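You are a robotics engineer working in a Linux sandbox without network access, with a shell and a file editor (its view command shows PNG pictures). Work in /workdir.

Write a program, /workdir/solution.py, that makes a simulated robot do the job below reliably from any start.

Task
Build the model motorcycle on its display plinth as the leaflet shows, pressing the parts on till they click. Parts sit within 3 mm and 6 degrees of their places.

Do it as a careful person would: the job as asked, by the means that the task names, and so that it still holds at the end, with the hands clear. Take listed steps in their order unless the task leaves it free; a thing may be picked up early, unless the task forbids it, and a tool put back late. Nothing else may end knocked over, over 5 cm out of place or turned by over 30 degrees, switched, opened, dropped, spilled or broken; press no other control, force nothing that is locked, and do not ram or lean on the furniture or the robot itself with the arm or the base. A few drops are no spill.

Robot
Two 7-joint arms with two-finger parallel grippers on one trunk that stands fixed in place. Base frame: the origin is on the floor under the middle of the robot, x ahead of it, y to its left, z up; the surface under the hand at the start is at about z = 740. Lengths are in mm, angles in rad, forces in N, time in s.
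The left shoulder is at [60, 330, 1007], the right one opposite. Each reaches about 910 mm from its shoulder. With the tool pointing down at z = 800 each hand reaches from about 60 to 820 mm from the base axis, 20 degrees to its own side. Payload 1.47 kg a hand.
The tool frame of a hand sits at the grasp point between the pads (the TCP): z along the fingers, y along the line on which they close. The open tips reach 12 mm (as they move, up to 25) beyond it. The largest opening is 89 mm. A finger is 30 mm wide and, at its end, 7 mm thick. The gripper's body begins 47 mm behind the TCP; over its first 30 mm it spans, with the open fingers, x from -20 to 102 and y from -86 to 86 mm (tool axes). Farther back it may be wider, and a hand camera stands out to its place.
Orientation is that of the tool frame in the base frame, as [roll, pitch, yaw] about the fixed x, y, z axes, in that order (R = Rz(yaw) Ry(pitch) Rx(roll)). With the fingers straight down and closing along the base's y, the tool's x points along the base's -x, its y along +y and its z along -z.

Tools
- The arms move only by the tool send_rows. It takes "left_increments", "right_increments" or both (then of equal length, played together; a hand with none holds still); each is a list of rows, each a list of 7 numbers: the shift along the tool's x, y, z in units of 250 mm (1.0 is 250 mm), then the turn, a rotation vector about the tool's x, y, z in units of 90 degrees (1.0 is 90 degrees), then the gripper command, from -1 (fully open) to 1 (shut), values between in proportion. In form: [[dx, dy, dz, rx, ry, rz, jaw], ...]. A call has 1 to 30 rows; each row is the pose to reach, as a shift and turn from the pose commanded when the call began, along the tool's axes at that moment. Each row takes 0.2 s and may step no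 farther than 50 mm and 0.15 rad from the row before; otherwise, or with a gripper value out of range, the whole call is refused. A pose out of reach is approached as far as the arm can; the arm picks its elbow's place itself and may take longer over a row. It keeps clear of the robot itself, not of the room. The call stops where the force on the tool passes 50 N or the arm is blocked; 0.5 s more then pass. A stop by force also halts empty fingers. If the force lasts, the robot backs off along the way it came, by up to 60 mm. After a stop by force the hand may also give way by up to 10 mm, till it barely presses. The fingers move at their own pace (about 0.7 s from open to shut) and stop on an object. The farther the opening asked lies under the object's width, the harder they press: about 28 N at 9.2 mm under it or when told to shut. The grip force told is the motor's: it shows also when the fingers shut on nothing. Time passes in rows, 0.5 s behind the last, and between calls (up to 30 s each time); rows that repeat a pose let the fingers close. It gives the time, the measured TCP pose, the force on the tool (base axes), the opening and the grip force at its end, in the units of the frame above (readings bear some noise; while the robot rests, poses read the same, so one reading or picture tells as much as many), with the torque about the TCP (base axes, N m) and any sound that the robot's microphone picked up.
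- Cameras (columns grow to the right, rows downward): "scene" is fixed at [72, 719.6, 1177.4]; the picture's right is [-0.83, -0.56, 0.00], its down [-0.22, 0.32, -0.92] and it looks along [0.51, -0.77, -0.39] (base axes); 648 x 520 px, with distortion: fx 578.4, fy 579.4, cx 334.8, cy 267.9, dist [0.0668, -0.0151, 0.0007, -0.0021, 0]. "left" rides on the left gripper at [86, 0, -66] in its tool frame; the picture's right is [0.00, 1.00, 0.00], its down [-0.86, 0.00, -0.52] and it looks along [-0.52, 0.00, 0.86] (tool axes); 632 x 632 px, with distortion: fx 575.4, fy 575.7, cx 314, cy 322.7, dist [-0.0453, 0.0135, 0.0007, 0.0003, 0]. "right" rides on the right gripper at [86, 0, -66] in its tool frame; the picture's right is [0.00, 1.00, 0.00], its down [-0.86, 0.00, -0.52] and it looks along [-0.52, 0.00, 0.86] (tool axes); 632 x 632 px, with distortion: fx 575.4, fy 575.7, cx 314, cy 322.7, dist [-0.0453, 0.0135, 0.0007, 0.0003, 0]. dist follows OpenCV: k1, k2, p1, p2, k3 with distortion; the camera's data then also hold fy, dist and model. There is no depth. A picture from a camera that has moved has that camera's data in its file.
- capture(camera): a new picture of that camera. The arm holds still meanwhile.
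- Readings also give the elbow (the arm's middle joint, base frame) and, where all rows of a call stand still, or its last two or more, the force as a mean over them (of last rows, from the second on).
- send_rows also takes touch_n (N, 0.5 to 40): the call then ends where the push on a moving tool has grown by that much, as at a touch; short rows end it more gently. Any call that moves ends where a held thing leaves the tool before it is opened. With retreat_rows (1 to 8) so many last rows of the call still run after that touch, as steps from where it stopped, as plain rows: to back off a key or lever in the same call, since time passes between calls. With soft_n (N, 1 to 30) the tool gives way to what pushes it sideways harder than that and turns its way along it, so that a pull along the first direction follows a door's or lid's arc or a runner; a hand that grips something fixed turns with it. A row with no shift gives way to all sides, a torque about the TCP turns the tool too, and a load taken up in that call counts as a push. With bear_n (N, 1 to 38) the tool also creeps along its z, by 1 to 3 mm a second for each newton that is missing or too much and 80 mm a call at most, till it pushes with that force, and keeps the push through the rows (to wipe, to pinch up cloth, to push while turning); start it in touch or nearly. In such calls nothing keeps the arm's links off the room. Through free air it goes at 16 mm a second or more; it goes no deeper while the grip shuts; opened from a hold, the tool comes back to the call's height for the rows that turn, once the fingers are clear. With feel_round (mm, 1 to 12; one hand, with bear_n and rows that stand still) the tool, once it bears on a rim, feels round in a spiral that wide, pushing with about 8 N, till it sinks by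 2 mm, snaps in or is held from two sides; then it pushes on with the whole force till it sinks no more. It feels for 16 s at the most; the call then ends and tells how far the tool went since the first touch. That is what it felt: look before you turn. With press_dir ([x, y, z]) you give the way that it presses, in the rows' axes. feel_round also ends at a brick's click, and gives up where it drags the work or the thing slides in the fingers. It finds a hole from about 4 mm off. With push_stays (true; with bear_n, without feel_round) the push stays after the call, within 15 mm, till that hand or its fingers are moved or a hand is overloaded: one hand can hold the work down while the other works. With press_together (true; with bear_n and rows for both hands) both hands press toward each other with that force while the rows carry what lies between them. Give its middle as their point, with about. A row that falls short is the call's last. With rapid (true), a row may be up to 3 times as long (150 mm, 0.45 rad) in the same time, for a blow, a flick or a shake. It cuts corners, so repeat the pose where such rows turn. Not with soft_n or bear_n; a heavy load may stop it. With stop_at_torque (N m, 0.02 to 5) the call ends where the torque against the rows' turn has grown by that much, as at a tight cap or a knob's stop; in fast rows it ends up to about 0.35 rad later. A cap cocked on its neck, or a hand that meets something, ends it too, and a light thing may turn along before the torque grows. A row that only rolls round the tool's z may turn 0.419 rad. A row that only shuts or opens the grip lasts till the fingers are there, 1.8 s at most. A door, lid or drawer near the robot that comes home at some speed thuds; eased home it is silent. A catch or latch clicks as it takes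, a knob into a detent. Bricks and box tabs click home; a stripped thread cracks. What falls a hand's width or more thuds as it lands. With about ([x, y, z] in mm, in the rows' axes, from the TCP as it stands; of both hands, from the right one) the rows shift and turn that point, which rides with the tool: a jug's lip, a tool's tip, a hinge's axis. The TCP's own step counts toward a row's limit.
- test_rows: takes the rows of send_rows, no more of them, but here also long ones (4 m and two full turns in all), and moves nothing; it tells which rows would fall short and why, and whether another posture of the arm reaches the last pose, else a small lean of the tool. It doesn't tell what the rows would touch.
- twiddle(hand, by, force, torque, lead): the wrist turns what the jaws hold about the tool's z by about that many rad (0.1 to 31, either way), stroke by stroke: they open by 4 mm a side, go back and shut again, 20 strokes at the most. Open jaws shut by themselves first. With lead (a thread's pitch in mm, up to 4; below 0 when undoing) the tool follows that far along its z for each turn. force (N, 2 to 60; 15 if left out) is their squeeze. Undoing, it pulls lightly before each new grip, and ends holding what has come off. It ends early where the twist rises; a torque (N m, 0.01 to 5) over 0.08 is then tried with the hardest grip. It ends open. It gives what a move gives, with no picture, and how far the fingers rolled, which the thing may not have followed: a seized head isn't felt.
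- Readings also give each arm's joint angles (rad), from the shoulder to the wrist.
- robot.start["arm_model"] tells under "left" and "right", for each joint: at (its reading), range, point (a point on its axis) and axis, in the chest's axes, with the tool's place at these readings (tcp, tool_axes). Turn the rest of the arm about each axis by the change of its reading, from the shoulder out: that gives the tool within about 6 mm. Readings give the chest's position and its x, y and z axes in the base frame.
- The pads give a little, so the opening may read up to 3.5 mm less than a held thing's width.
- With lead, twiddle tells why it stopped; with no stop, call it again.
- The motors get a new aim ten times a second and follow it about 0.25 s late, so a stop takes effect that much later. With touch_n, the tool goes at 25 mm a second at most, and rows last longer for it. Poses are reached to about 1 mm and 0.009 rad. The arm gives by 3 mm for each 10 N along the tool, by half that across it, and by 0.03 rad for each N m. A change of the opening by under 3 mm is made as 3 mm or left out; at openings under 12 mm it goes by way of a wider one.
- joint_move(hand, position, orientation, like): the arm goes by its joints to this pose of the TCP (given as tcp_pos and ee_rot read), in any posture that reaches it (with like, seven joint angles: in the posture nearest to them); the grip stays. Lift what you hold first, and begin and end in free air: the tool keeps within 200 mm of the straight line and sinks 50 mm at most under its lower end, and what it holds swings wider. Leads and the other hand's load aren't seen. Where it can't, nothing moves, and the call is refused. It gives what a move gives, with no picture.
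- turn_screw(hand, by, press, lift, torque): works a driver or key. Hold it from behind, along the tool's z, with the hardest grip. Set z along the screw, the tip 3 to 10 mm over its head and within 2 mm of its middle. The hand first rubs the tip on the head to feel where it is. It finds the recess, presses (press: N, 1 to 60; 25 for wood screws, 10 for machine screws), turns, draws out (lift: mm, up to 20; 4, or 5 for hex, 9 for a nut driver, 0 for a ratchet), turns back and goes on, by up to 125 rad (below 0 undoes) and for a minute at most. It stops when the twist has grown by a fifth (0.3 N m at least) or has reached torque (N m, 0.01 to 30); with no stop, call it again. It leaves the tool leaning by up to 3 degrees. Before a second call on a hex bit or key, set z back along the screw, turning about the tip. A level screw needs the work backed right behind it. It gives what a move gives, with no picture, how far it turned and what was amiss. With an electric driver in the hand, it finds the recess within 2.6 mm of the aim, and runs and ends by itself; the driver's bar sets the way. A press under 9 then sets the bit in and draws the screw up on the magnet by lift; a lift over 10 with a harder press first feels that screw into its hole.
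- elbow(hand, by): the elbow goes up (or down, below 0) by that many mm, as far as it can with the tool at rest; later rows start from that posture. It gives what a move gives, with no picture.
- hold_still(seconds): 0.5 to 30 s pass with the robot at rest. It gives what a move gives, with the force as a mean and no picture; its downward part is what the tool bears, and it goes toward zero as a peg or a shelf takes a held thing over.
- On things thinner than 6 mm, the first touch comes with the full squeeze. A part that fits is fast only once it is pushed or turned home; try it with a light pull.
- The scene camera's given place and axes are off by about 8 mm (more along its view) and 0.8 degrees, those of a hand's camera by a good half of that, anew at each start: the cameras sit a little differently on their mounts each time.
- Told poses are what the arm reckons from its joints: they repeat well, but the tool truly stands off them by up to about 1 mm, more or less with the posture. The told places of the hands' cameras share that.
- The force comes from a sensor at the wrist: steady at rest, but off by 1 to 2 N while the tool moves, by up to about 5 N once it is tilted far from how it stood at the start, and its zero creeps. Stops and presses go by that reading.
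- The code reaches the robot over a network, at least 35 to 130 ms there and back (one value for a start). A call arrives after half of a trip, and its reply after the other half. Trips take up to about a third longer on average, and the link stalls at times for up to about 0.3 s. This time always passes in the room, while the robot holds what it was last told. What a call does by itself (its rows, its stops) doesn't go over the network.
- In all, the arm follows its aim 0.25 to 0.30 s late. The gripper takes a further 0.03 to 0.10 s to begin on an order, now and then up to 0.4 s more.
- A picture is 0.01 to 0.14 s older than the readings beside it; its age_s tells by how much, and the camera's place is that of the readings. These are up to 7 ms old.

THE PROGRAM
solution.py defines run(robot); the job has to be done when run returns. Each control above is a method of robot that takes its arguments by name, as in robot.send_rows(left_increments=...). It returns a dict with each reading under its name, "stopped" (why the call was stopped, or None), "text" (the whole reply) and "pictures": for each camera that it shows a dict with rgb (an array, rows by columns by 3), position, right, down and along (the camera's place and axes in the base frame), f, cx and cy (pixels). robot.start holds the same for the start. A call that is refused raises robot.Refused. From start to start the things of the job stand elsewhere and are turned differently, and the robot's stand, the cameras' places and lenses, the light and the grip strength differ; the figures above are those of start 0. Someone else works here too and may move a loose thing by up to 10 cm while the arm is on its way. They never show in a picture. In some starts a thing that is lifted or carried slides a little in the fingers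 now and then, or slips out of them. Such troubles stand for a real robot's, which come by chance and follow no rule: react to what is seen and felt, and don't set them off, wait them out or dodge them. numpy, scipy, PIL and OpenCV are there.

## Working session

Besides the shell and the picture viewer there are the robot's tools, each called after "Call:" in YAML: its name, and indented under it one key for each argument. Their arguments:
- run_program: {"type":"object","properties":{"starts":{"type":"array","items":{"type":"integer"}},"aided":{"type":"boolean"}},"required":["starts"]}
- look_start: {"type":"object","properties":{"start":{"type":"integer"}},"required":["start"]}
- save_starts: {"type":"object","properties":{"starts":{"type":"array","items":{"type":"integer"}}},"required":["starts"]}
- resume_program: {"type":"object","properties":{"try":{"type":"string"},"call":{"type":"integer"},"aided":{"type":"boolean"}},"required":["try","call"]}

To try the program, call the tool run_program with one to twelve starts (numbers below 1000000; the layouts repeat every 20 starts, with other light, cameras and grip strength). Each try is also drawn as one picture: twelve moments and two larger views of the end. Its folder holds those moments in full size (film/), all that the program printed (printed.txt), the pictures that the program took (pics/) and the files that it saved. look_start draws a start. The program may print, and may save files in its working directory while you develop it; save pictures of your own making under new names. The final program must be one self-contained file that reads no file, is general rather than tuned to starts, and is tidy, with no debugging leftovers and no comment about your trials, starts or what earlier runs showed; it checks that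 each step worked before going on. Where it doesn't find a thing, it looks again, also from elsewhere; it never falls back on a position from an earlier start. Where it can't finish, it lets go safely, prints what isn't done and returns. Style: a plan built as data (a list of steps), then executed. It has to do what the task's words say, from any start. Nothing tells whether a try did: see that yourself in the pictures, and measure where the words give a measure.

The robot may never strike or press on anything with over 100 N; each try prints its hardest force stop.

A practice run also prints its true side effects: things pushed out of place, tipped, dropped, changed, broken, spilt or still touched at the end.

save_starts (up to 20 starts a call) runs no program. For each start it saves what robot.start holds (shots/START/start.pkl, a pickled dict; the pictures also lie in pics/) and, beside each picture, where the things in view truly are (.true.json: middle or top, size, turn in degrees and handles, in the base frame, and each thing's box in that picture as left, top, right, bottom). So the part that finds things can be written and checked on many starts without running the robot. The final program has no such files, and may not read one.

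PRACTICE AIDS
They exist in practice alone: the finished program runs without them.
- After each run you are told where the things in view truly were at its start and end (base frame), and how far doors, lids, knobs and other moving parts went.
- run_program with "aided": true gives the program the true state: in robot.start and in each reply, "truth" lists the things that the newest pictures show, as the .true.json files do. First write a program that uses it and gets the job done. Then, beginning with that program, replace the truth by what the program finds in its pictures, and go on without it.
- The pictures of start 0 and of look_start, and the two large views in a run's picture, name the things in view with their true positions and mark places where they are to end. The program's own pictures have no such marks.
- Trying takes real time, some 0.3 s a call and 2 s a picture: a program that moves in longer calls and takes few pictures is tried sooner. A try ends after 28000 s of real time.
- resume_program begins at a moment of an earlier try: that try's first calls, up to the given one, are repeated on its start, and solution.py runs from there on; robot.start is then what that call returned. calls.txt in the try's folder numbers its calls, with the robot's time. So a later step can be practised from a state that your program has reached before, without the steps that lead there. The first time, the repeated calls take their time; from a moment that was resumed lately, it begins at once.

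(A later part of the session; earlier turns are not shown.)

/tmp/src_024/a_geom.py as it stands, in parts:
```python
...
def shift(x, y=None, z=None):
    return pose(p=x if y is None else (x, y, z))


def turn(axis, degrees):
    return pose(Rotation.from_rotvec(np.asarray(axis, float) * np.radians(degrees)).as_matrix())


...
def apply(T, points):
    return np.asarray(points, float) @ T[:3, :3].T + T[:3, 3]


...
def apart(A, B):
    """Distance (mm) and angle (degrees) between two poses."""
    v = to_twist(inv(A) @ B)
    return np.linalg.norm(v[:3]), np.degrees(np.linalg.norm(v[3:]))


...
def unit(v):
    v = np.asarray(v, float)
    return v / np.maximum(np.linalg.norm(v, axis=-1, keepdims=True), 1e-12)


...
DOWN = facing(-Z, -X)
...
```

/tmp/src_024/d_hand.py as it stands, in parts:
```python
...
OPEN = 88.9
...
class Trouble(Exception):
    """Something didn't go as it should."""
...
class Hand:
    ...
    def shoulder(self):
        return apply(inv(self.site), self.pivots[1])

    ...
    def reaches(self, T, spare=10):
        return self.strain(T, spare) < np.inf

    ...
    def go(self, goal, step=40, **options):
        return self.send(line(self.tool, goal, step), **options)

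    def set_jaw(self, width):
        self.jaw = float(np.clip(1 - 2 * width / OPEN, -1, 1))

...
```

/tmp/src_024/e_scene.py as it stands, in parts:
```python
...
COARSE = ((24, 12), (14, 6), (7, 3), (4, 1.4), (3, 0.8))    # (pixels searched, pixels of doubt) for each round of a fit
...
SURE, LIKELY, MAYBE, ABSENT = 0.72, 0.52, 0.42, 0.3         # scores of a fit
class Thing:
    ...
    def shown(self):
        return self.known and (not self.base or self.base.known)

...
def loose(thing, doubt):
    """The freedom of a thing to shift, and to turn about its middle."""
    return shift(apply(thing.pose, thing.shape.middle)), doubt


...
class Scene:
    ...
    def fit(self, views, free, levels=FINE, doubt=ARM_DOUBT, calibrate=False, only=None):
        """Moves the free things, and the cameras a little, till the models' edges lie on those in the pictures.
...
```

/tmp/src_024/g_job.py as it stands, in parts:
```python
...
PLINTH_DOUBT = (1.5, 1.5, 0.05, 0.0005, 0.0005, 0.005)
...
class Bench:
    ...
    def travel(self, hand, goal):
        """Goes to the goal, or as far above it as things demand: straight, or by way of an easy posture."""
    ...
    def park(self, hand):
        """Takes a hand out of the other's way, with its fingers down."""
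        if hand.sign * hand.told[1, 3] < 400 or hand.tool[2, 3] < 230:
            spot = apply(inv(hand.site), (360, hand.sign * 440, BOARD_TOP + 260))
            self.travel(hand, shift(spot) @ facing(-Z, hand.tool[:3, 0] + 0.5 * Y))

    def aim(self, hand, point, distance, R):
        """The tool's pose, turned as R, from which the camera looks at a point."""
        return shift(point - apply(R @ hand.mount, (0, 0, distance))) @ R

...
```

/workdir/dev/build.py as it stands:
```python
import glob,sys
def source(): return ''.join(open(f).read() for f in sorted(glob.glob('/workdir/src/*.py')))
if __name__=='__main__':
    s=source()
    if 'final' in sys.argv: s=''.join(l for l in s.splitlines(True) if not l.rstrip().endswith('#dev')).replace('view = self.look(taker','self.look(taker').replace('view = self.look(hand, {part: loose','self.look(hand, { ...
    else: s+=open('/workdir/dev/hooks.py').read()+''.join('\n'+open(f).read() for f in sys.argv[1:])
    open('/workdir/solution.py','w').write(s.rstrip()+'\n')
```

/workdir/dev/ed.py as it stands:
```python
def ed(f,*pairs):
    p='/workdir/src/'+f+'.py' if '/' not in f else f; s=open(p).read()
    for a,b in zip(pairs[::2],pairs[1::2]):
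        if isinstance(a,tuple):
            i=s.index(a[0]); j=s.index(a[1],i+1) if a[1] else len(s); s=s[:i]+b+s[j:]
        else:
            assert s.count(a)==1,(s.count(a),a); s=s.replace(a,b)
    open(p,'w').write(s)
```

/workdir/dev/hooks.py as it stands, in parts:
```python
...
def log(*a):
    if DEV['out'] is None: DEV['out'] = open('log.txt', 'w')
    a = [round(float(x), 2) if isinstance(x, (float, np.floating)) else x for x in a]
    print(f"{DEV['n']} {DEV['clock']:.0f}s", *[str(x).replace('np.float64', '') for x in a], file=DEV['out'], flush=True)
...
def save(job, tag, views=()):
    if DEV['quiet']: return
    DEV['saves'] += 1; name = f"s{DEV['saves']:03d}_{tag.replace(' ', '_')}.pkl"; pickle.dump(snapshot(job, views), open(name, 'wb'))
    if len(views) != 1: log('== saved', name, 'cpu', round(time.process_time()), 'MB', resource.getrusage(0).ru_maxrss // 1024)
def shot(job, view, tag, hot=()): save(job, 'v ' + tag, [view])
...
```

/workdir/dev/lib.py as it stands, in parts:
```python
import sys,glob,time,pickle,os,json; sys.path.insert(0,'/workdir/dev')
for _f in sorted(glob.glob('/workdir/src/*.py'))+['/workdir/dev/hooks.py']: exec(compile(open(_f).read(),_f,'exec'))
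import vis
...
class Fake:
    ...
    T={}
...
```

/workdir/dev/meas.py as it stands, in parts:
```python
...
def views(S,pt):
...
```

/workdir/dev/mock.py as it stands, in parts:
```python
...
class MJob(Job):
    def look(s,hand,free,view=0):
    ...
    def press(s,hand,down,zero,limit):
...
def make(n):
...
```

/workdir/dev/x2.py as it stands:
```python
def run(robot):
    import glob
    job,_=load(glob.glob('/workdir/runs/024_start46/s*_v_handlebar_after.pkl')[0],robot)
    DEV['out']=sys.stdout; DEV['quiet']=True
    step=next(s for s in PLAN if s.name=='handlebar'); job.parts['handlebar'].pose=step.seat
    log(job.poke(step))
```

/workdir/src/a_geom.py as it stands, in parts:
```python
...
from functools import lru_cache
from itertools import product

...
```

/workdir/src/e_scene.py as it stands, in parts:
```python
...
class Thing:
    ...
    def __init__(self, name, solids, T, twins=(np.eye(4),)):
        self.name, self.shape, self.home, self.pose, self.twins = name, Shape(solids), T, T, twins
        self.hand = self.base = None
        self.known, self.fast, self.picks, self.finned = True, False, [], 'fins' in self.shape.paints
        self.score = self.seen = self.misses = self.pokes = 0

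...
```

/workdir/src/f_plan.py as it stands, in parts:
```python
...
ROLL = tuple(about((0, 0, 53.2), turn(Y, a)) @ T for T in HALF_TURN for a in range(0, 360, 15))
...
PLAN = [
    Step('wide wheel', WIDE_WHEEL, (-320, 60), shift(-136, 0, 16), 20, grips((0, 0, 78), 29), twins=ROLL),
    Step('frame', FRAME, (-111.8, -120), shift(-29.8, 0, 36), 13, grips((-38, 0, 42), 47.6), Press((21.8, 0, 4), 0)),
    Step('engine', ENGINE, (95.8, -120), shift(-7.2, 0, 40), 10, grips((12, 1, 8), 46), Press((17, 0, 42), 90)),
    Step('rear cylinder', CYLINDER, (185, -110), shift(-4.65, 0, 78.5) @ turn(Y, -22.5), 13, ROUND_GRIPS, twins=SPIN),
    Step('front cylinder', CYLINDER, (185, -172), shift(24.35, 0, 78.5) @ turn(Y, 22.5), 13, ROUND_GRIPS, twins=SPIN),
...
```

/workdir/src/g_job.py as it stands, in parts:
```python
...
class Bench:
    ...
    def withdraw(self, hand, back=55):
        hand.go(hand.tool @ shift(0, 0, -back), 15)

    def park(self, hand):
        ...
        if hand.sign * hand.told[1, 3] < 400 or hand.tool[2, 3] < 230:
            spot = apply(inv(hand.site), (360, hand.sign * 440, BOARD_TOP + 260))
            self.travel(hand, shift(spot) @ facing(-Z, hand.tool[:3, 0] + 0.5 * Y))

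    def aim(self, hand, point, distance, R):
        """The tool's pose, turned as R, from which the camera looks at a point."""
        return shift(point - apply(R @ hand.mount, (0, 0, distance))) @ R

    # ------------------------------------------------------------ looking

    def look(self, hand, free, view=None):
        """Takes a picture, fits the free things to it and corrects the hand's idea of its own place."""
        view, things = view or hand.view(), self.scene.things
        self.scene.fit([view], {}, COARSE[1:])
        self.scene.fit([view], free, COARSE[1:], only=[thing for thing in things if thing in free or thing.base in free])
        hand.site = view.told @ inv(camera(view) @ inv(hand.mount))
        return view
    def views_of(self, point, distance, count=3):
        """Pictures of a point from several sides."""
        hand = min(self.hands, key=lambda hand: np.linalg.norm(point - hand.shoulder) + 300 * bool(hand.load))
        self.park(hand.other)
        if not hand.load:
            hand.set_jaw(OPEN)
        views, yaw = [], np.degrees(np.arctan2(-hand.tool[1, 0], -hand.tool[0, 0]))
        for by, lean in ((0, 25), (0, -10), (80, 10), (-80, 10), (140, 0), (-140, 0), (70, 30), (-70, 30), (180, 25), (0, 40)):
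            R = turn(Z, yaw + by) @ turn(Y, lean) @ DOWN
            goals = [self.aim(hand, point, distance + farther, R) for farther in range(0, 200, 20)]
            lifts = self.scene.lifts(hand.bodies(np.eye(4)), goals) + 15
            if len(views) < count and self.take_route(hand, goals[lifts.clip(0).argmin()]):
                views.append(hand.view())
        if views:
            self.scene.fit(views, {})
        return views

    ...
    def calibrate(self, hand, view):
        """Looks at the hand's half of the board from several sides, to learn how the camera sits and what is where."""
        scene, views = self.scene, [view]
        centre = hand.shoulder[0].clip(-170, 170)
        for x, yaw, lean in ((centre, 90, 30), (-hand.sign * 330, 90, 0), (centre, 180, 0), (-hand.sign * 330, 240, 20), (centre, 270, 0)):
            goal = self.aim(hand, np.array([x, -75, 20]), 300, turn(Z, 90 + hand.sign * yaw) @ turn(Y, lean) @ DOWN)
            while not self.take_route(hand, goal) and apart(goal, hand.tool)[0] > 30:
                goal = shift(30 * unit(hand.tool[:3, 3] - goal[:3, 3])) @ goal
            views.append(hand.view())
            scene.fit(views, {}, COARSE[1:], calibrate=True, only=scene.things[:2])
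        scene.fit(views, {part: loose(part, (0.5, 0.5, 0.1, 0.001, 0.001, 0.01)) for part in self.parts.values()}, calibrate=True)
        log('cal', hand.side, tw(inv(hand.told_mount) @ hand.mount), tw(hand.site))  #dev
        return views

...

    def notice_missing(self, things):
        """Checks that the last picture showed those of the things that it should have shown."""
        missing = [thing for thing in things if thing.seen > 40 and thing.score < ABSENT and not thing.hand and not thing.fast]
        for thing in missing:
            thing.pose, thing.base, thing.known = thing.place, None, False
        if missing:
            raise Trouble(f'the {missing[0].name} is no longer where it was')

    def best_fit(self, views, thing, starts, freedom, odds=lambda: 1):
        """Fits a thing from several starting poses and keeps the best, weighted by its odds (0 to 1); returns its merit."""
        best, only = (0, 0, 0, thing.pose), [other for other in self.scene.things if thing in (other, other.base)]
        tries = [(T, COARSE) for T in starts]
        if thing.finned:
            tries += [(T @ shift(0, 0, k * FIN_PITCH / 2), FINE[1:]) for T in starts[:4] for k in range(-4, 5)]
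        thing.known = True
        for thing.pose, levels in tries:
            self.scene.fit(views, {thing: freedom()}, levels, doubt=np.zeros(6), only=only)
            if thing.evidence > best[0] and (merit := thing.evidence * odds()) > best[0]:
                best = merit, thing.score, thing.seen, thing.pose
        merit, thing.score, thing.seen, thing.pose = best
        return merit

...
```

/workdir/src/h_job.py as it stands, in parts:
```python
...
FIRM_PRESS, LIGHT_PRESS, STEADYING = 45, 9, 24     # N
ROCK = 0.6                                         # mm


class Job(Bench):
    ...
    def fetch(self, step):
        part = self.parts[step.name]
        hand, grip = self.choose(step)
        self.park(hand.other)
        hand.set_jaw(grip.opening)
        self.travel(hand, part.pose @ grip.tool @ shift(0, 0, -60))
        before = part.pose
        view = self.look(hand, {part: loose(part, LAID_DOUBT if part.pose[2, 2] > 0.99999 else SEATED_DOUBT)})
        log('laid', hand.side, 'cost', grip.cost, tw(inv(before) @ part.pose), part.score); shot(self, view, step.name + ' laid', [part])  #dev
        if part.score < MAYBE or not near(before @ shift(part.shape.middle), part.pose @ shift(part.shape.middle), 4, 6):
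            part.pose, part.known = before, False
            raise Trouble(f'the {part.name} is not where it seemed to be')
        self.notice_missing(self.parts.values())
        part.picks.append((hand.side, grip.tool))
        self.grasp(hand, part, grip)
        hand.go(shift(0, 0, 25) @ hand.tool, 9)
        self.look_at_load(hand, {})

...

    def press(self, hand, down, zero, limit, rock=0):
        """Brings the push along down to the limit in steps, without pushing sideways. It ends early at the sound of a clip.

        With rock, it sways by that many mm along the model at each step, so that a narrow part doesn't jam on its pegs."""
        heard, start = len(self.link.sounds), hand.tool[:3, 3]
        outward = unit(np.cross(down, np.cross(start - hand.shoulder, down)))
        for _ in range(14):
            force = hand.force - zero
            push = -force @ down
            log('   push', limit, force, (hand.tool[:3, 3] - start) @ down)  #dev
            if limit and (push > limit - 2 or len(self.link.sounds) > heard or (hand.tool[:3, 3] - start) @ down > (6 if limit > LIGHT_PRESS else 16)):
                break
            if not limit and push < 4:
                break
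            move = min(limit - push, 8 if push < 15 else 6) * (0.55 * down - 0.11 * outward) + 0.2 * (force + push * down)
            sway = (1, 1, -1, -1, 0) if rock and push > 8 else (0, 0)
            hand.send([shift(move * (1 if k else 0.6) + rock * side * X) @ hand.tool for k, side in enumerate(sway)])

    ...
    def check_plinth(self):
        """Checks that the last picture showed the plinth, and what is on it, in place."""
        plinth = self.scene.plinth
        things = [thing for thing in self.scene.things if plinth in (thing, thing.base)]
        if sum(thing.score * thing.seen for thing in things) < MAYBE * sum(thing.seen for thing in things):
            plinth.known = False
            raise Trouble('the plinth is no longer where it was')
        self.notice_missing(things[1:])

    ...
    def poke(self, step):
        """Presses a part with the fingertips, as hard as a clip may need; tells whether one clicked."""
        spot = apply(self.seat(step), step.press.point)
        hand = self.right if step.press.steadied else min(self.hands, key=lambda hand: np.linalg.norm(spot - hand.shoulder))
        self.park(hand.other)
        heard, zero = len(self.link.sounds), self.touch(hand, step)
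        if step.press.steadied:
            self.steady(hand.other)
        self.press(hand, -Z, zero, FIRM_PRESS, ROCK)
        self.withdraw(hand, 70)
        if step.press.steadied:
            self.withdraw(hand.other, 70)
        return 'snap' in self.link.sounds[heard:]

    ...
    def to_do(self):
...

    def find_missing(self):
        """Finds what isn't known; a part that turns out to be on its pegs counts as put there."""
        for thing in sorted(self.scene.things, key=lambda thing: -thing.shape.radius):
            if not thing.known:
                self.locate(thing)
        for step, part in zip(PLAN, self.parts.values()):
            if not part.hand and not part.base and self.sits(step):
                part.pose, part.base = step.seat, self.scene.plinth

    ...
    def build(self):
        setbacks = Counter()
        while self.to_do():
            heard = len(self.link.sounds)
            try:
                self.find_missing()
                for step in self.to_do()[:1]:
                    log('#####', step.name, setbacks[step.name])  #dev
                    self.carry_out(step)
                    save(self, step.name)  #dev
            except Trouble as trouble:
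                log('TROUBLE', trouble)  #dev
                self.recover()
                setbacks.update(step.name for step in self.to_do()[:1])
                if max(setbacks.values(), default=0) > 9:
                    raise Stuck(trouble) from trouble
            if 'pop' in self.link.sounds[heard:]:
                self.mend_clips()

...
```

```bash
cd /workdir/dev; sed -i 's/log(job.poke(step))/log(job.poke(step._replace(press=Press((0,0,23.8),180,True))))/' x2.py; sed -i 's/^    DEV.*quiet.*$/&; global ROCK; ROCK=1.2/' x2.py; sed -i 's/; global ROCK; ROCK=1.2/; globals()["ROCK"]=1.2/' x2.py; python build.py x2.py
```

```text
(no output)
```

Call:
resume_program:
  try: "024_start46"
  call: 647

```text
start 46: the program ran to its end; ended at 835 s after 22 calls; force stops 0; side effects: none; picture: runs/031_start46/film.png
truly, at the start (base frame, mm): wide wheel middle [639.0, 373.0, 799.0], turned -12.0 degrees; narrow wheel middle [632.0, -414.0, 799.0], turned 86.0 degrees; finned cylinder middle [455.0, -208.0, 765.0], turned -89.0 degrees; finned cylinder middle [393.0, -209.0, 765.0], turned -89.0 degrees; pillion pad middle [407.0, 256.0, 752.0], turned -89.0 degrees; leather pannier middle [342.0, 350.0, 764.0], turned -89.0 degrees; leather pannier middle [344.0, 255.0, 764.0], turned -89.0 degrees; main frame middle [437.0, 89.0, 796.0], turned -89.0 degrees; engine block middle [444.0, -118.0, 771.0], turned -89.0 degrees; twin exhaust middle [354.0, 67.0, 778.0], turned -89.0 degrees; frame backbone middle [483.0, -360.0, 785.0], turned -89.0 degrees; rear fender middle [501.0, 302.0, 776.0], turned -89.0 degrees; painted tank middle [358.0, -109.0, 760.0], turned -89.0 degrees; rider saddle middle [405.0, 355.0, 752.0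], turned -89.0 degrees; front fork middle [555.0, -371.0, 807.0], turned -89.0 degrees; round headlamp middle [381.0, -294.0, 771.0], turned -89.0 degrees
truly, at the end (base frame, mm): wide wheel middle [562.0, 114.0, 815.0], turned -89.0 degrees; narrow wheel middle [566.0, -157.0, 815.0], turned 91.0 degrees; finned cylinder middle [564.0, -9.0, 843.0], turned -89.0 degrees; finned cylinder middle [564.0, -53.0, 843.0], turned -92.0 degrees; pillion pad middle [408.0, 256.0, 752.0], turned -89.0 degrees; leather pannier middle [343.0, 350.0, 764.0], turned -89.0 degrees; leather pannier middle [345.0, 255.0, 764.0], turned -89.0 degrees; main frame middle [560.0, 9.0, 832.0], turned -89.0 degrees; engine block middle [565.0, -13.0, 812.0], turned -89.0 degrees; twin exhaust middle [534.0, 21.0, 818.0], turned -89.0 degrees; frame backbone middle [564.0, -32.0, 886.0], turned -89.0 degrees; rear fender middle [561.0, 113.0, 853.0], turned -89.0 degrees; painted tank middle [564.0, -43.0, 898.0], turned -89.0 degrees; rider saddle middle [563.0, 45.0, 871.0], turned -89.0 degrees; front fork middle [566.0, -146.0, 865.0], turned -89.0 degrees; round headlamp middle [566.0, -134.0, 903.0], turned -90.0 degrees
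653 810s touch [-0.34 -0.09 -0.05 -0.27  0.03  0.08]
659 819s touch [ 0.37  1.29 -1.68  0.03 -0.08  0.13]
660 821s steady [-0.33 -6.19 26.7 ]
660 821s    push 45 [-0.2 -0.1  0.6] 0.0
661 822s    push 45 [ 0.11 -0.31  5.2 ] 0.4
662 823s    push 45 [ 0.43 -0.43 10.4 ] 0.6
663 825s    push 45 [ 0.64 -0.74 15.1 ] 0.9
664 826s    push 45 [-0.34 -0.44 18.7 ] 1.6
665 828s    push 45 [-0.52  0.06 21.5 ] 1.7
666 830s    push 45 [ 0.78 -0.87 26.9 ] 1.9
667 831s    call send_rows {} {'heard': 'snap'}
667 831s    push 45 [ 1.6  -0.59 29.59] 2.3
669 835s True
```

```bash
cd /workdir/dev; python - <<'E'
from ed import ed
ed('a_geom','from itertools import product','from itertools import product, takewhile')
ed('e_scene','self.score = self.seen = self.misses = self.pokes = 0','self.score = self.seen = self.misses = self.pokes = self.alarms = 0')
ed('g_job','''        hand.go(hand.tool @ shift(0, 0, -back), 15)
''','''        """Draws the fingers back; a load goes straight up, lest it hook on the model."""
        hand.go(shift(0, 0, back) @ hand.tool if hand.load else hand.tool @ shift(0, 0, -back), 15)
''',
('    def aim(self','    # ------------------------------------------------------------ looking'),
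'''    def aim(self, hand, point, distance, yaw, lean):
        """The tool's pose, turned and leant from straight down, from which the camera looks at a point."""
        R = turn(Z, yaw) @ turn(Y, lean) @ DOWN
        return shift(point - apply(R @ hand.mount, (0, 0, distance))) @ R

    def face(self, hand, point, yaw, lean):
        """Brings the camera to look at a point about like this, as the arm's reach allows."""
        inward = unit((hand.shoulder - point) * [1, 1, 0])
        goals = [self.aim(hand, point + nearer * inward, 300, yaw + by, lean) for nearer in range(0, 200, 40) for by in (0, 30, -30)]
        self.travel(hand, next((goal for goal in goals if hand.reaches(goal, 15)), goals[-1]))

''',
('            R = turn(Z, yaw + by) @ turn(Y, lean) @ DOWN','            lifts = '),
'''            goals = [self.aim(hand, point, distance + farther, yaw + by, lean) for farther in range(0, 200, 20)]
''',
('            goal = self.aim(hand, np.array([x, -75, 20])','            views.append(hand.view())\n            scene.fit(views'),
'''            self.face(hand, np.array([x, -75, 20]), 90 + hand.sign * yaw, lean)
''',
('    def notice_missing','    def best_fit'),
'''    def exposed(self):
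        """The parts that no clipped part has built in yet."""
        return list(takewhile(lambda part: not part.fast, reversed(self.parts.values())))

    def notice_missing(self, parts):
        """Checks that the last picture showed those of the parts that it should have shown. Each alarm raises the bar for the next."""
        missing = [part for part in parts if part.seen > 40 and part.score < ABSENT - 0.15 * part.alarms and not part.hand]
        for part in missing:
            part.pose, part.base, part.known = part.place, None, False
            part.alarms += 1
        if missing:
            raise Trouble(f'the {missing[0].name} is no longer where it was')

''')
ed('h_job','self.notice_missing(self.parts.values())','self.notice_missing(self.exposed())',
'self.notice_missing(things[1:])','self.notice_missing([part for part in self.exposed() if part.base])',
'ROCK = 0.6                                         # mm\n','',
'self.press(hand, -Z, zero, FIRM_PRESS, ROCK)','self.press(hand, -Z, zero, FIRM_PRESS, step.press.steadied)',
'limit, rock=0','limit, rock=False','it sways by that many mm along','it sways by a millimetre along','rock * side * X','side * X',
'''    def find_missing(self):''','''    def review(self):
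        """Looks at the finished model from the side, to see that the parts without a clip have stayed on their pegs."""
        hand, plinth = self.left, self.scene.plinth
        self.park(hand.other)
        hand.set_jaw(OPEN)
        self.face(hand, apply(plinth.pose, (-60, 0, 95)), 90, -10)
        view = self.look(hand, {plinth: loose(plinth, PLINTH_DOUBT)})
        log('review', {p.name: (round(float(p.score), 2), int(p.seen)) for p in self.parts.values() if not p.fast}); shot(self, view, 'review')  #dev
        self.notice_missing([part for step, part in zip(PLAN, self.parts.values()) if not step.press and step.twins is not ROLL])

    def find_missing(self):''',
'''                    save(self, step.name)  #dev
''','''                    save(self, step.name)  #dev
                if not self.to_do():
                    self.review()
''')
E
cat mock.py mock2.py
```

```text
from lib import *
class Mock:
    """kinematics only: checks rows, reach and collisions"""
    class Refused(Exception): pass
    def __init__(s,n):
        s.start=Fake(n).start; s.r=dict(s.start); s.t=0; s.worst=[]
    def setup(s,job): s.job=job
    def put(s,h,T,q): s.r.update({h.side+'_tcp_pos':T[:3,3],h.side+'_ee_rot':Rotation.from_matrix(T[:3,:3]).as_euler('xyz'),h.side+'_joint angles':q})
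    def send_rows(s,**kw):
        job=s.job; s.r=dict(s.r,stopped=None); s.r.pop('heard',0)
        for h in job.hands:
            rows=kw.get(h.side+'_increments')
            if not rows: continue
            assert len(rows)<=30; P=T0=h.told; q=h.read('joint angles')
            for row in rows:
                T=T0@from_twist(np.array(row[:6])*np.repeat([250,np.pi/2],3)); d,a=apart(P,T); assert d<=50 and a<=8.59,(d,a); P=T
                q2=s.walk(h,T,q)
                if q2 is None: print('  !! short',h.side,tw(inv(h.site)@T)); break
                q=q2; s.put(h,T,q); U=inv(h.site)@T
                s.t+=max(0.2,d/25) if 'touch_n' in kw else 0.2
                if d>6:
                    ob=job.scene.obstacles()+job.scene.floors+gripper(h.other.tool,h.other.width)
                    g=gap(h.bodies(U),ob+(h.other.bodies(h.other.tool)[5:] if h.other.load is not h.load else []))
                    if g<0.5 and abs(U[0,3]+126.65)>0.1: print('  !! gap',round(g,1),h.side,tw(U),'step',round(d))
            w=(1-rows[-1][6])*OPEN/2
            if w<1: w=h.width if h.load else getattr(s,'expect',0)
            s.r[h.side+'_width']=w; s.r[h.side+'_finger_force']=28
            if kw.get('touch_n')==4: s.r['stopped']='touch'
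        s.t+=0.6; s.r['clock']=s.t; return s.r
    def walk(s,h,T,q):
        q=h.follow([inv(h.site)@T],q)
        return None if q is None or abs(q[6])>3.1 else q
    def test_rows(s,**kw):
        (k,rows),=kw.items(); assert len(rows)<=30; h=s.job.hands[k[0]=='r']; P=T0=h.told; q=h.read('joint angles')
        for row in rows:
            T=T0@from_twist(np.array(row[:6])*np.repeat([250,np.pi/2],3))
            for U in line(P,T,51):
                q=s.walk(h,U,q)
                if q is None: s.why=tw(inv(h.site)@U); return dict(text='fall short')
            P=T
        return dict(text='ok')
    def joint_move(s,hand,position,orientation,like=None):
        h=s.job.hands[hand=='right']; T=pose(Rotation.from_euler('xyz',orientation).as_matrix(),position)
        s.r=dict(s.r,stopped=None); s.put(h,T,np.array(like)); return s.r
class MJob(Job):
    def look(s,hand,free,view=0):
        for t in s.scene.things: t.score,t.seen=0.8,100
    def find_slide(s,*a): pass
    def press(s,hand,down,zero,limit):
        if limit>20: s.link.sounds.append('snap'); return ['snap']
        return []
    def grasp(s,hand,part,grip):
        s.link.robot.expect=grip.width; Job.grasp(s,hand,part,grip); s.link.robot.expect=0
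    def release(s,hand,*a):
        if hand.load.hand is hand: hand.go(hand.tool@shift(0,0,-3))
        return Job.release(s,hand,*a)
KEEP=('TROUBLE','handover','swing')
import lib
def qlog(*a):
    if a[0]=='#####': qlog.s=a[1]
    if a[0] in KEEP: print('   ',qlog.s,*a)
    if a[0]=='laid' and a[3]>20: print('   ',qlog.s,*a[:4])
lib.log=qlog
def make(n):
    m=Mock(n); job=MJob(m); m.setup(job)
    for h in job.hands: h.site=h.mean_site=true_site(n)
    return m,job
if __name__=='__main__':
  for n in map(int,sys.argv[1:]):
    m,job=make(n); t=time.time(); print('layout',n,tw(true_site(n))[[0,1,5]])
    for s in PLAN:
        t0=m.t; qlog.s=s.name
        try: job.carry_out(s)
        except Trouble as e: print('FAILED',s.name,e); break
        if m.t-t0>50: print('   ^',s.name,round(m.t-t0))
    job.finish(); print('  time',round(m.t),'cpu',round(time.time()-t))
from mock import *
import mock
def trial(n,name,k,yaw,xy):
    m,job=make(n); t=time.time(); ev=[]
    def ql(*a):
        if a[0] in ('TROUBLE',): ev.append('T:'+str(a[1]))
        if a[0] in ('handover','swing'): ev.append(a[0][0]+a[1][0])
        if a[0]=='laid': ev.append(f'pick{a[1][0]}{a[3]:.0f}')
    lib.log=ql
    for s in PLAN:
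        p=job.parts[s.name]
        if s.name==name: break
        p.pose,p.base=s.seat,job.scene.plinth
    R=turn(Z,yaw)@([np.eye(4)]+p.shape.rests(p.twins))[k]
    p.pose=shift(*(np.array(xy)-apply(R,p.shape.middle)[:2]),-apply(R,p.shape.vertices)[:,2].min())@R
    def loc(th): th.known=True
    job.locate=loc
    try: job.carry_out(s); r='ok'
    except Trouble as e: r='FAILED'
    print(n,name,k,np.round(R[2,:3],1),yaw,xy,r,' '.join(ev)[:230],'t',round(m.t),'cpu',round(time.time()-t),flush=True)
if __name__=='__main__':
    rng=np.random.default_rng(int(sys.argv[1]))
    for name in sys.argv[2:]:
        s=STEP[name]; sh=Shape(s.solids)
        for k in range(1,len(sh.rests(s.twins))+1):
            xy=(int(rng.uniform(-100,150)),int(rng.uniform(-170,-130))) if PLAN.index(s)>9 else (-100,-130) if PLAN.index(s)>5 else (40,-120)
            trial(int(rng.integers(20)),name,k,int(rng.uniform(0,360)),xy)
```

```bash
cd /workdir/dev; cat > mock3.py <<'E'
from mock import *
for n in map(int,sys.argv[1:]):
    m,job=make(n); ev=[]
    def ql(*a):
        if a[0]=='swing': ev.append('sw'+'J'*a[3])
    lib.log=ql
    def face(hand,p,yaw,lean):
        job.face(hand,p,yaw,lean); d=apart(job.aim(hand,p,300,yaw,lean),hand.tool); ev.append(f'{d[0]:.0f}/{d[1]:.0f}')
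    for hand in reversed(job.hands):
        job.park(hand.other); centre = hand.shoulder[0].clip(-170, 170)
        for x, yaw, lean in ((centre, 90, 30), (-hand.sign * 330, 90, 0), (centre, 180, 0), (-hand.sign * 330, 240, 20), (centre, 270, 0)):
            face(hand, np.array([x, -75, 20]), 90 + hand.sign * yaw, lean)
        ev.append('|')
    for s in PLAN: p=job.parts[s.name]; p.pose,p.base=s.seat,job.scene.plinth
    face(job.left,np.array([-60,0,95.]),90,-10)
    print(n,' '.join(ev),flush=True)
E
(python mock3.py $(seq 0 19) > /tmp/m1.txt 2>&1 &  python mock3.py $(seq 20 39) > /tmp/m2.txt 2>&1; wait); cat /tmp/m1.txt /tmp/m2.txt
```

```text
0 0/0 0/0 36/30 0/0 0/0 | 0/0 0/0 0/0 0/0 0/0 | 0/0
1 0/0 0/0 0/0 0/0 0/0 | 0/0 0/0 0/0 0/0 0/0 | 0/0
2 0/0 0/0 0/0 0/0 0/0 | 0/0 0/0 0/0 0/0 0/0 | 0/0
3 0/0 0/0 0/0 0/0 0/0 | 0/0 0/0 35/30 0/0 0/0 | 0/0
4 0/0 0/0 0/0 0/0 0/0 | 0/0 0/0 0/0 0/0 0/0 | 0/0
5 0/0 0/0 0/0 0/0 0/0 | 0/0 0/0 0/0 0/0 0/0 | 0/0
6 0/0 0/0 0/0 0/0 0/0 | 0/0 0/0 0/0 0/0 0/0 | 0/0
7 0/0 0/0 0/0 0/0 0/0 | 0/0 0/0 0/0 0/0 0/0 | 0/0
8 0/0 0/0 0/0 0/0 0/0 | 0/0 0/0 0/0 0/0 0/0 | 0/0
9 0/0 0/0 0/0 0/0 0/0 | 0/0 0/0 0/0 0/0 0/0 | 0/0
10 0/0 0/0 0/0 0/0 0/0 | 0/0 0/0 0/0 0/0 0/0 | 0/0
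11 0/0 0/0 0/0 0/0 0/0 | 0/0 0/0 0/0 0/0 0/0 | 0/0
12 0/0 0/0 0/0 0/0 0/0 | 0/0 0/0 0/0 0/0 0/0 | 0/0
13 0/0 0/0 0/0 0/0 0/0 | 0/0 0/0 0/0 0/0 0/0 | 0/0
14 0/0 0/0 0/0 0/0 0/0 | 0/0 0/0 0/0 0/0 0/0 | 0/0
15 0/0 0/0 0/0 0/0 0/0 | 0/0 0/0 0/0 0/0 0/0 | 0/0
16 0/0 0/0 0/0 0/0 0/0 | 0/0 0/0 0/0 0/0 0/0 | 0/0
17 0/0 0/0 0/0 0/0 0/0 | 0/0 0/0 0/0 0/0 0/0 | 0/0
18 0/0 0/0 0/0 0/0 0/0 | 0/0 0/0 0/0 0/0 0/0 | 0/0
19 0/0 0/0 0/0 0/0 0/0 | 0/0 0/0 0/0 0/0 0/0 | 0/0
20 0/0 0/0 36/30 0/0 0/0 | 0/0 0/0 0/0 0/0 0/0 | 0/0
21 0/0 0/0 0/0 0/0 0/0 | 0/0 0/0 0/0 0/0 0/0 | 0/0
22 0/0 0/0 0/0 0/0 0/0 | 0/0 0/0 0/0 0/0 0/0 | 0/0
23 0/0 0/0 0/0 0/0 0/0 | 0/0 0/0 35/30 0/0 0/0 | 0/0
24 0/0 0/0 0/0 0/0 0/0 | 0/0 0/0 0/0 0/0 0/0 | 0/0
25 0/0 0/0 0/0 0/0 0/0 | 0/0 0/0 0/0 0/0 0/0 | 0/0
26 0/0 0/0 0/0 0/0 0/0 | 0/0 0/0 0/0 0/0 0/0 | 0/0
27 0/0 0/0 0/0 0/0 0/0 | 0/0 0/0 0/0 0/0 0/0 | 0/0
28 0/0 0/0 0/0 0/0 0/0 | 0/0 0/0 0/0 0/0 0/0 | 0/0
29 0/0 0/0 0/0 0/0 0/0 | 0/0 0/0 0/0 0/0 0/0 | 0/0
30 0/0 0/0 0/0 0/0 0/0 | 0/0 0/0 0/0 0/0 0/0 | 0/0
31 0/0 0/0 0/0 0/0 0/0 | 0/0 0/0 0/0 0/0 0/0 | 0/0
32 0/0 0/0 0/0 0/0 0/0 | 0/0 0/0 0/0 0/0 0/0 | 0/0
33 0/0 0/0 0/0 0/0 0/0 | 0/0 0/0 0/0 0/0 0/0 | 0/0
34 0/0 0/0 0/0 0/0 0/0 | 0/0 0/0 0/0 0/0 0/0 | 0/0
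35 0/0 0/0 0/0 0/0 0/0 | 0/0 0/0 0/0 0/0 0/0 | 0/0
36 0/0 0/0 0/0 0/0 0/0 | 0/0 0/0 0/0 0/0 0/0 | 0/0
37 0/0 0/0 0/0 0/0 0/0 | 0/0 0/0 0/0 0/0 0/0 | 0/0
38 0/0 0/0 0/0 0/0 0/0 | 0/0 0/0 0/0 0/0 0/0 | 0/0
39 0/0 0/0 0/0 0/0 0/0 | 0/0 0/0 0/0 0/0 0/0 | 0/0
```

```bash
cd /workdir/dev; python - <<'E'
from ed import ed
ed('g_job',('        for x, yaw, lean in ((centre, 90, 30)','        scene.fit(views, {part: loose(part, (0.5'),
'''        for x, yaw, lean in ((centre, 90, 30), (end, 90, 0), (centre, 180, 20), (end, 240, 25), (centre, 270, 0)):
            with suppress(Trouble):
                self.face(hand, np.array([x, -75, 20]), 90 + hand.sign * yaw, lean)
                views.append(hand.view())
                scene.fit(views, {}, COARSE[1:], calibrate=True, only=scene.things[:2])
        if len(views) < 4:
            raise Trouble(f'the {hand.side} hand cannot look the board over')
''','centre = hand.shoulder[0].clip(-170, 170)','centre, end = hand.shoulder[0].clip(-170, 170), -hand.sign * 330')
ed('/workdir/dev/build.py',(".replace('view = self.look(taker'","\n    else"),".replace('view = self.look(hand, {part: loose','self.look(hand, {part: loose').replace('view = self.look(hand, {plinth','self.look(hand, {plinth')")
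E
python mock.py 8 2>&1 | tail; python build.py
```

```text
  File "/workdir/src/h_job.py", line 422, in carry_out
    self.click_home(step)
    ~~~~~~~~~~~~~~~^^^^^^
  File "/workdir/src/h_job.py", line 381, in click_home
    part.fast = self.poke(step)
                ~~~~~~~~~^^^^^^
  File "/workdir/src/h_job.py", line 373, in poke
    self.press(hand, -Z, zero, FIRM_PRESS, step.press.steadied)
    ~~~~~~~~~~^^^^^^^^^^^^^^^^^^^^^^^^^^^^^^^^^^^^^^^^^^^^^^^^^
TypeError: MJob.press() takes 5 positional arguments but 6 were given
```

Call:
run_program:
  starts: [48,62,67,79,65,69]

```text
start 48: the program ran to its end; ended at 677 s after 557 calls; force stops 0; side effects: none; picture: runs/032_start48/film.png
truly, at the start (base frame, mm): wide wheel middle [626.0, 376.0, 799.0], turned -85.0 degrees; narrow wheel middle [685.0, -261.0, 799.0], turned -85.0 degrees; finned cylinder middle [504.0, -142.0, 765.0], turned -85.0 degrees; finned cylinder middle [442.0, -148.0, 765.0], turned -85.0 degrees; pillion pad middle [420.0, 317.0, 752.0], turned -85.0 degrees; leather pannier middle [349.0, 406.0, 764.0], turned -85.0 degrees; leather pannier middle [358.0, 311.0, 764.0], turned -85.0 degrees; main frame middle [463.0, 152.0, 796.0], turned -85.0 degrees; engine block middle [486.0, -53.0, 771.0], turned -85.0 degrees; twin exhaust middle [382.0, 124.0, 778.0], turned -85.0 degrees; frame backbone middle [569.0, -351.0, 753.0], turned 92.0 degrees; rear fender middle [511.0, 370.0, 776.0], turned -85.0 degrees; painted tank middle [400.0, -51.0, 760.0], turned -85.0 degrees; rider saddle middle [411.0, 416.0, 752.0], turned -85.0 degrees; front fork middle [616.0, -298.0, 807.0], turned -85.0 degrees; round headlamp middle [437.0, -234.0, 771.0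], turned -85.0 degrees
truly, at the end (base frame, mm): wide wheel middle [582.0, 189.0, 815.0], turned -85.0 degrees; narrow wheel middle [608.0, -82.0, 815.0], turned -85.0 degrees; finned cylinder middle [594.0, 66.0, 843.0], turned -85.0 degrees; finned cylinder middle [598.0, 22.0, 843.0], turned -88.0 degrees; pillion pad middle [583.0, 180.0, 883.0], turned -85.0 degrees; leather pannier middle [542.0, 190.0, 844.0], turned -85.0 degrees; leather pannier middle [622.0, 197.0, 844.0], turned -85.0 degrees; main frame middle [590.0, 83.0, 832.0], turned -85.0 degrees; engine block middle [596.0, 62.0, 812.0], turned -85.0 degrees; twin exhaust middle [562.0, 93.0, 818.0], turned -84.0 degrees; frame backbone middle [596.0, 43.0, 886.0], turned -85.0 degrees; rear fender middle [583.0, 187.0, 853.0], turned -85.0 degrees; painted tank middle [597.0, 32.0, 898.0], turned -85.0 degrees; rider saddle middle [589.0, 119.0, 871.0], turned -85.0 degrees; front fork middle [607.0, -71.0, 865.0], turned -85.0 degrees; round headlamp middle [606.0, -59.0, 903.0], turned -85.0 degrees
The motorcycle is built.

start 62: the program ran to its end; ended at 812 s after 656 calls; force stops 0; side effects: none; picture: runs/032_start62/film.png
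truly, at the start (base frame, mm): wide wheel middle [662.0, 174.0, 799.0], turned -93.0 degrees; narrow wheel middle [623.0, -465.0, 799.0], turned -93.0 degrees; finned cylinder middle [462.0, -319.0, 765.0], turned -93.0 degrees; finned cylinder middle [400.0, -316.0, 765.0], turned -93.0 degrees; pillion pad middle [450.0, 147.0, 752.0], turned -93.0 degrees; leather pannier middle [393.0, 246.0, 764.0], turned -93.0 degrees; leather pannier middle [387.0, 151.0, 764.0], turned -93.0 degrees; main frame middle [467.0, -22.0, 796.0], turned -93.0 degrees; engine block middle [458.0, -229.0, 771.0], turned -93.0 degrees; twin exhaust middle [382.0, -38.0, 778.0], turned -93.0 degrees; frame backbone middle [477.0, -474.0, 785.0], turned -93.0 degrees; rear fender middle [547.0, 185.0, 776.0], turned -93.0 degrees; painted tank middle [373.0, -213.0, 760.0], turned -93.0 degrees; rider saddle middle [456.0, 246.0, 752.0], turned -93.0 degrees; front fork middle [529.0, -484.0, 767.0], turned 26.0 degrees; round headlamp middle [382.0, -400.0, 771.0], turned -93.0 degrees
truly, at the end (base frame, mm): wide wheel middle [592.0, -6.0, 815.0], turned -94.0 degrees; narrow wheel middle [575.0, -277.0, 815.0], turned -94.0 degrees; finned cylinder middle [584.0, -129.0, 843.0], turned -93.0 degrees; finned cylinder middle [582.0, -174.0, 843.0], turned -96.0 degrees; pillion pad middle [591.0, -15.0, 883.0], turned -93.0 degrees; leather pannier middle [552.0, 0.0, 844.0], turned -93.0 degrees; leather pannier middle [632.0, -4.0, 844.0], turned -94.0 degrees; main frame middle [582.0, -112.0, 832.0], turned -93.0 degrees; engine block middle [585.0, -134.0, 812.0], turned -93.0 degrees; twin exhaust middle [557.0, -97.0, 818.0], turned -93.0 degrees; frame backbone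 middle [583.0, -152.0, 886.0], turned -93.0 degrees; rear fender middle [592.0, -8.0, 853.0], turned -94.0 degrees; painted tank middle [582.0, -164.0, 898.0], turned -93.0 degrees; rider saddle middle [587.0, -76.0, 871.0], turned -92.0 degrees; front fork middle [576.0, -266.0, 865.0], turned -93.0 degrees; round headlamp middle [577.0, -254.0, 903.0], turned -93.0 degrees
The motorcycle is built.

start 67: the program ran to its end; ended at 680 s after 569 calls; force stops 0; side effects: none; picture: runs/032_start67/film.png
truly, at the start (base frame, mm): wide wheel middle [596.0, 321.0, 799.0], turned -86.0 degrees; narrow wheel middle [642.0, -318.0, 799.0], turned -86.0 degrees; finned cylinder middle [463.0, -195.0, 765.0], turned -86.0 degrees; finned cylinder middle [401.0, -200.0, 765.0], turned -86.0 degrees; pillion pad middle [389.0, 266.0, 752.0], turned -86.0 degrees; leather pannier middle [320.0, 356.0, 764.0], turned -86.0 degrees; leather pannier middle [327.0, 261.0, 764.0], turned -86.0 degrees; main frame middle [428.0, 100.0, 796.0], turned -86.0 degrees; engine block middle [447.0, -106.0, 771.0], turned -86.0 degrees; twin exhaust middle [347.0, 74.0, 778.0], turned -86.0 degrees; frame backbone middle [499.0, -346.0, 785.0], turned -86.0 degrees; rear fender middle [481.0, 317.0, 776.0], turned -86.0 degrees; painted tank middle [361.0, -101.0, 760.0], turned -86.0 degrees; rider saddle middle [382.0, 364.0, 752.0], turned -86.0 degrees; front fork middle [596.0, -381.0, 774.0], turned -69.0 degrees; round headlamp middle [394.0, -285.0, 771.0], turned -86.0 degrees
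truly, at the end (base frame, mm): wide wheel middle [552.0, 132.0, 815.0], turned -86.0 degrees; narrow wheel middle [571.0, -139.0, 815.0], turned -86.0 degrees; finned cylinder middle [560.0, 9.0, 843.0], turned -86.0 degrees; finned cylinder middle [564.0, -36.0, 843.0], turned -89.0 degrees; pillion pad middle [552.0, 123.0, 883.0], turned -86.0 degrees; leather pannier middle [511.0, 133.0, 844.0], turned -85.0 degrees; leather pannier middle [590.0, 139.0, 844.0], turned -86.0 degrees; main frame middle [556.0, 26.0, 832.0], turned -86.0 degrees; engine block middle [562.0, 5.0, 812.0], turned -86.0 degrees; twin exhaust middle [529.0, 37.0, 818.0], turned -85.0 degrees; frame backbone middle [562.0, -14.0, 886.0], turned -86.0 degrees; rear fender middle [551.0, 130.0, 853.0], turned -86.0 degrees; painted tank middle [563.0, -25.0, 898.0], turned -86.0 degrees; rider saddle middle [556.0, 62.0, 871.0], turned -86.0 degrees; front fork middle [570.0, -128.0, 865.0], turned -86.0 degrees; round headlamp middle [570.0, -116.0, 903.0], turned -86.0 degrees
The motorcycle is built.

start 79: the program ran to its end; ended at 844 s after 627 calls; force stops 0; side effects: none; picture: runs/032_start79/film.png
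truly, at the start (base frame, mm): wide wheel middle [660.0, 171.0, 799.0], turned -95.0 degrees; narrow wheel middle [606.0, -467.0, 799.0], turned -95.0 degrees; finned cylinder middle [448.0, -318.0, 765.0], turned -95.0 degrees; finned cylinder middle [386.0, -313.0, 765.0], turned -95.0 degrees; pillion pad middle [447.0, 149.0, 752.0], turned -95.0 degrees; leather pannier middle [393.0, 249.0, 764.0], turned -95.0 degrees; leather pannier middle [385.0, 154.0, 764.0], turned -95.0 degrees; main frame middle [460.0, -21.0, 796.0], turned -95.0 degrees; engine block middle [447.0, -228.0, 771.0], turned -95.0 degrees; twin exhaust middle [375.0, -34.0, 778.0], turned -95.0 degrees; frame backbone middle [460.0, -473.0, 785.0], turned -95.0 degrees; rear fender middle [546.0, 185.0, 776.0], turned -95.0 degrees; painted tank middle [362.0, -210.0, 760.0], turned -95.0 degrees; rider saddle middle [456.0, 263.0, 752.0], turned 178.0 degrees; front fork middle [531.0, -491.0, 807.0], turned -95.0 degrees; round headlamp middle [366.0, -396.0, 771.0], turned -95.0 degrees
truly, at the end (base frame, mm): wide wheel middle [586.0, -8.0, 815.0], turned -95.0 degrees; narrow wheel middle [562.0, -278.0, 815.0], turned -95.0 degrees; finned cylinder middle [575.0, -131.0, 843.0], turned -77.0 degrees; finned cylinder middle [571.0, -175.0, 843.0], turned -92.0 degrees; pillion pad middle [585.0, -16.0, 883.0], turned -95.0 degrees; leather pannier middle [546.0, 0.0, 844.0], turned -94.0 degrees; leather pannier middle [626.0, -7.0, 844.0], turned -94.0 degrees; main frame middle [574.0, -113.0, 832.0], turned -95.0 degrees; engine block middle [576.0, -135.0, 812.0], turned -95.0 degrees; twin exhaust middle [549.0, -98.0, 818.0], turned -94.0 degrees; frame backbone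 middle [573.0, -154.0, 886.0], turned -95.0 degrees; rear fender middle [586.0, -9.0, 853.0], turned -95.0 degrees; painted tank middle [572.0, -165.0, 898.0], turned -95.0 degrees; rider saddle middle [580.0, -77.0, 871.0], turned -95.0 degrees; front fork middle [564.0, -268.0, 865.0], turned -95.0 degrees; round headlamp middle [565.0, -255.0, 903.0], turned -95.0 degrees
The motorcycle is built.

start 65: the program ran to its end; ended at 671 s after 554 calls; force stops 0; side effects: none; picture: runs/032_start65/film.png
truly, at the start (base frame, mm): wide wheel middle [632.0, 357.0, 799.0], turned -89.0 degrees; narrow wheel middle [642.0, -283.0, 799.0], turned -89.0 degrees; finned cylinder middle [470.0, -151.0, 765.0], turned -89.0 degrees; finned cylinder middle [408.0, -152.0, 765.0], turned -89.0 degrees; pillion pad middle [423.0, 314.0, 752.0], turned -89.0 degrees; leather pannier middle [359.0, 408.0, 764.0], turned -89.0 degrees; leather pannier middle [360.0, 313.0, 764.0], turned -89.0 degrees; main frame middle [453.0, 146.0, 796.0], turned -89.0 degrees; engine block middle [460.0, -61.0, 771.0], turned -89.0 degrees; twin exhaust middle [369.0, 124.0, 778.0], turned -89.0 degrees; frame backbone middle [497.0, -303.0, 785.0], turned -89.0 degrees; rear fender middle [517.0, 359.0, 776.0], turned -89.0 degrees; painted tank middle [374.0, -51.0, 760.0], turned -89.0 degrees; rider saddle middle [421.0, 413.0, 752.0], turned -89.0 degrees; front fork middle [570.0, -314.0, 807.0], turned -89.0 degrees; round headlamp middle [396.0, -237.0, 771.0], turned -89.0 degrees
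truly, at the end (base frame, mm): wide wheel middle [577.0, 172.0, 815.0], turned -89.0 degrees; narrow wheel middle [581.0, -100.0, 815.0], turned -89.0 degrees; finned cylinder middle [579.0, 48.0, 843.0], turned -89.0 degrees; finned cylinder middle [579.0, 4.0, 843.0], turned -86.0 degrees; pillion pad middle [577.0, 163.0, 883.0], turned -89.0 degrees; leather pannier middle [538.0, 175.0, 844.0], turned -90.0 degrees; leather pannier middle [617.0, 176.0, 844.0], turned -89.0 degrees; main frame middle [576.0, 66.0, 832.0], turned -89.0 degrees; engine block middle [580.0, 44.0, 812.0], turned -89.0 degrees; twin exhaust middle [549.0, 78.0, 818.0], turned -89.0 degrees; frame backbone middle [579.0, 25.0, 886.0], turned -89.0 degrees; rear fender middle [577.0, 170.0, 853.0], turned -89.0 degrees; painted tank middle [579.0, 14.0, 898.0], turned -90.0 degrees; rider saddle middle [578.0, 102.0, 871.0], turned -89.0 degrees; front fork middle [581.0, -89.0, 865.0], turned -89.0 degrees; round headlamp middle [580.0, -77.0, 903.0], turned -88.0 degrees
The motorcycle is built.

start 69: the program ran to its end; ended at 630 s after 537 calls; force stops 0; side effects: none; picture: runs/032_start69/film.png
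truly, at the start (base frame, mm): wide wheel middle [572.0, 215.0, 799.0], turned -90.0 degrees; narrow wheel middle [571.0, -425.0, 799.0], turned -90.0 degrees; finned cylinder middle [401.0, -290.0, 765.0], turned -90.0 degrees; finned cylinder middle [339.0, -290.0, 765.0], turned -90.0 degrees; pillion pad middle [362.0, 175.0, 752.0], turned -90.0 degrees; leather pannier middle [299.0, 270.0, 764.0], turned -90.0 degrees; leather pannier middle [299.0, 175.0, 764.0], turned -90.0 degrees; main frame middle [388.0, 7.0, 796.0], turned -90.0 degrees; engine block middle [392.0, -200.0, 771.0], turned -90.0 degrees; twin exhaust middle [305.0, -13.0, 778.0], turned -90.0 degrees; frame backbone middle [426.0, -443.0, 785.0], turned -90.0 degrees; rear fender middle [457.0, 219.0, 776.0], turned -90.0 degrees; painted tank middle [306.0, -189.0, 760.0], turned -90.0 degrees; rider saddle middle [362.0, 274.0, 752.0], turned -90.0 degrees; front fork middle [498.0, -455.0, 807.0], turned -90.0 degrees; round headlamp middle [326.0, -374.0, 771.0], turned -90.0 degrees
truly, at the end (base frame, mm): wide wheel middle [512.0, 31.0, 815.0], turned -90.0 degrees; narrow wheel middle [512.0, -241.0, 815.0], turned -90.0 degrees; finned cylinder middle [512.0, -93.0, 843.0], turned -90.0 degrees; finned cylinder middle [512.0, -138.0, 843.0], turned -90.0 degrees; pillion pad middle [511.0, 22.0, 883.0], turned -89.0 degrees; leather pannier middle [471.0, 35.0, 844.0], turned -90.0 degrees; leather pannier middle [551.0, 35.0, 844.0], turned -89.0 degrees; main frame middle [509.0, -76.0, 832.0], turned -90.0 degrees; engine block middle [513.0, -98.0, 812.0], turned -90.0 degrees; twin exhaust middle [483.0, -63.0, 818.0], turned -89.0 degrees; frame backbone middle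 [512.0, -116.0, 886.0], turned -90.0 degrees; rear fender middle [511.0, 29.0, 853.0], turned -90.0 degrees; painted tank middle [512.0, -128.0, 898.0], turned -90.0 degrees; rider saddle middle [512.0, -40.0, 871.0], turned -90.0 degrees; front fork middle [513.0, -231.0, 865.0], turned -90.0 degrees; round headlamp middle [513.0, -218.0, 903.0], turned -89.0 degrees
The motorcycle is built.
```

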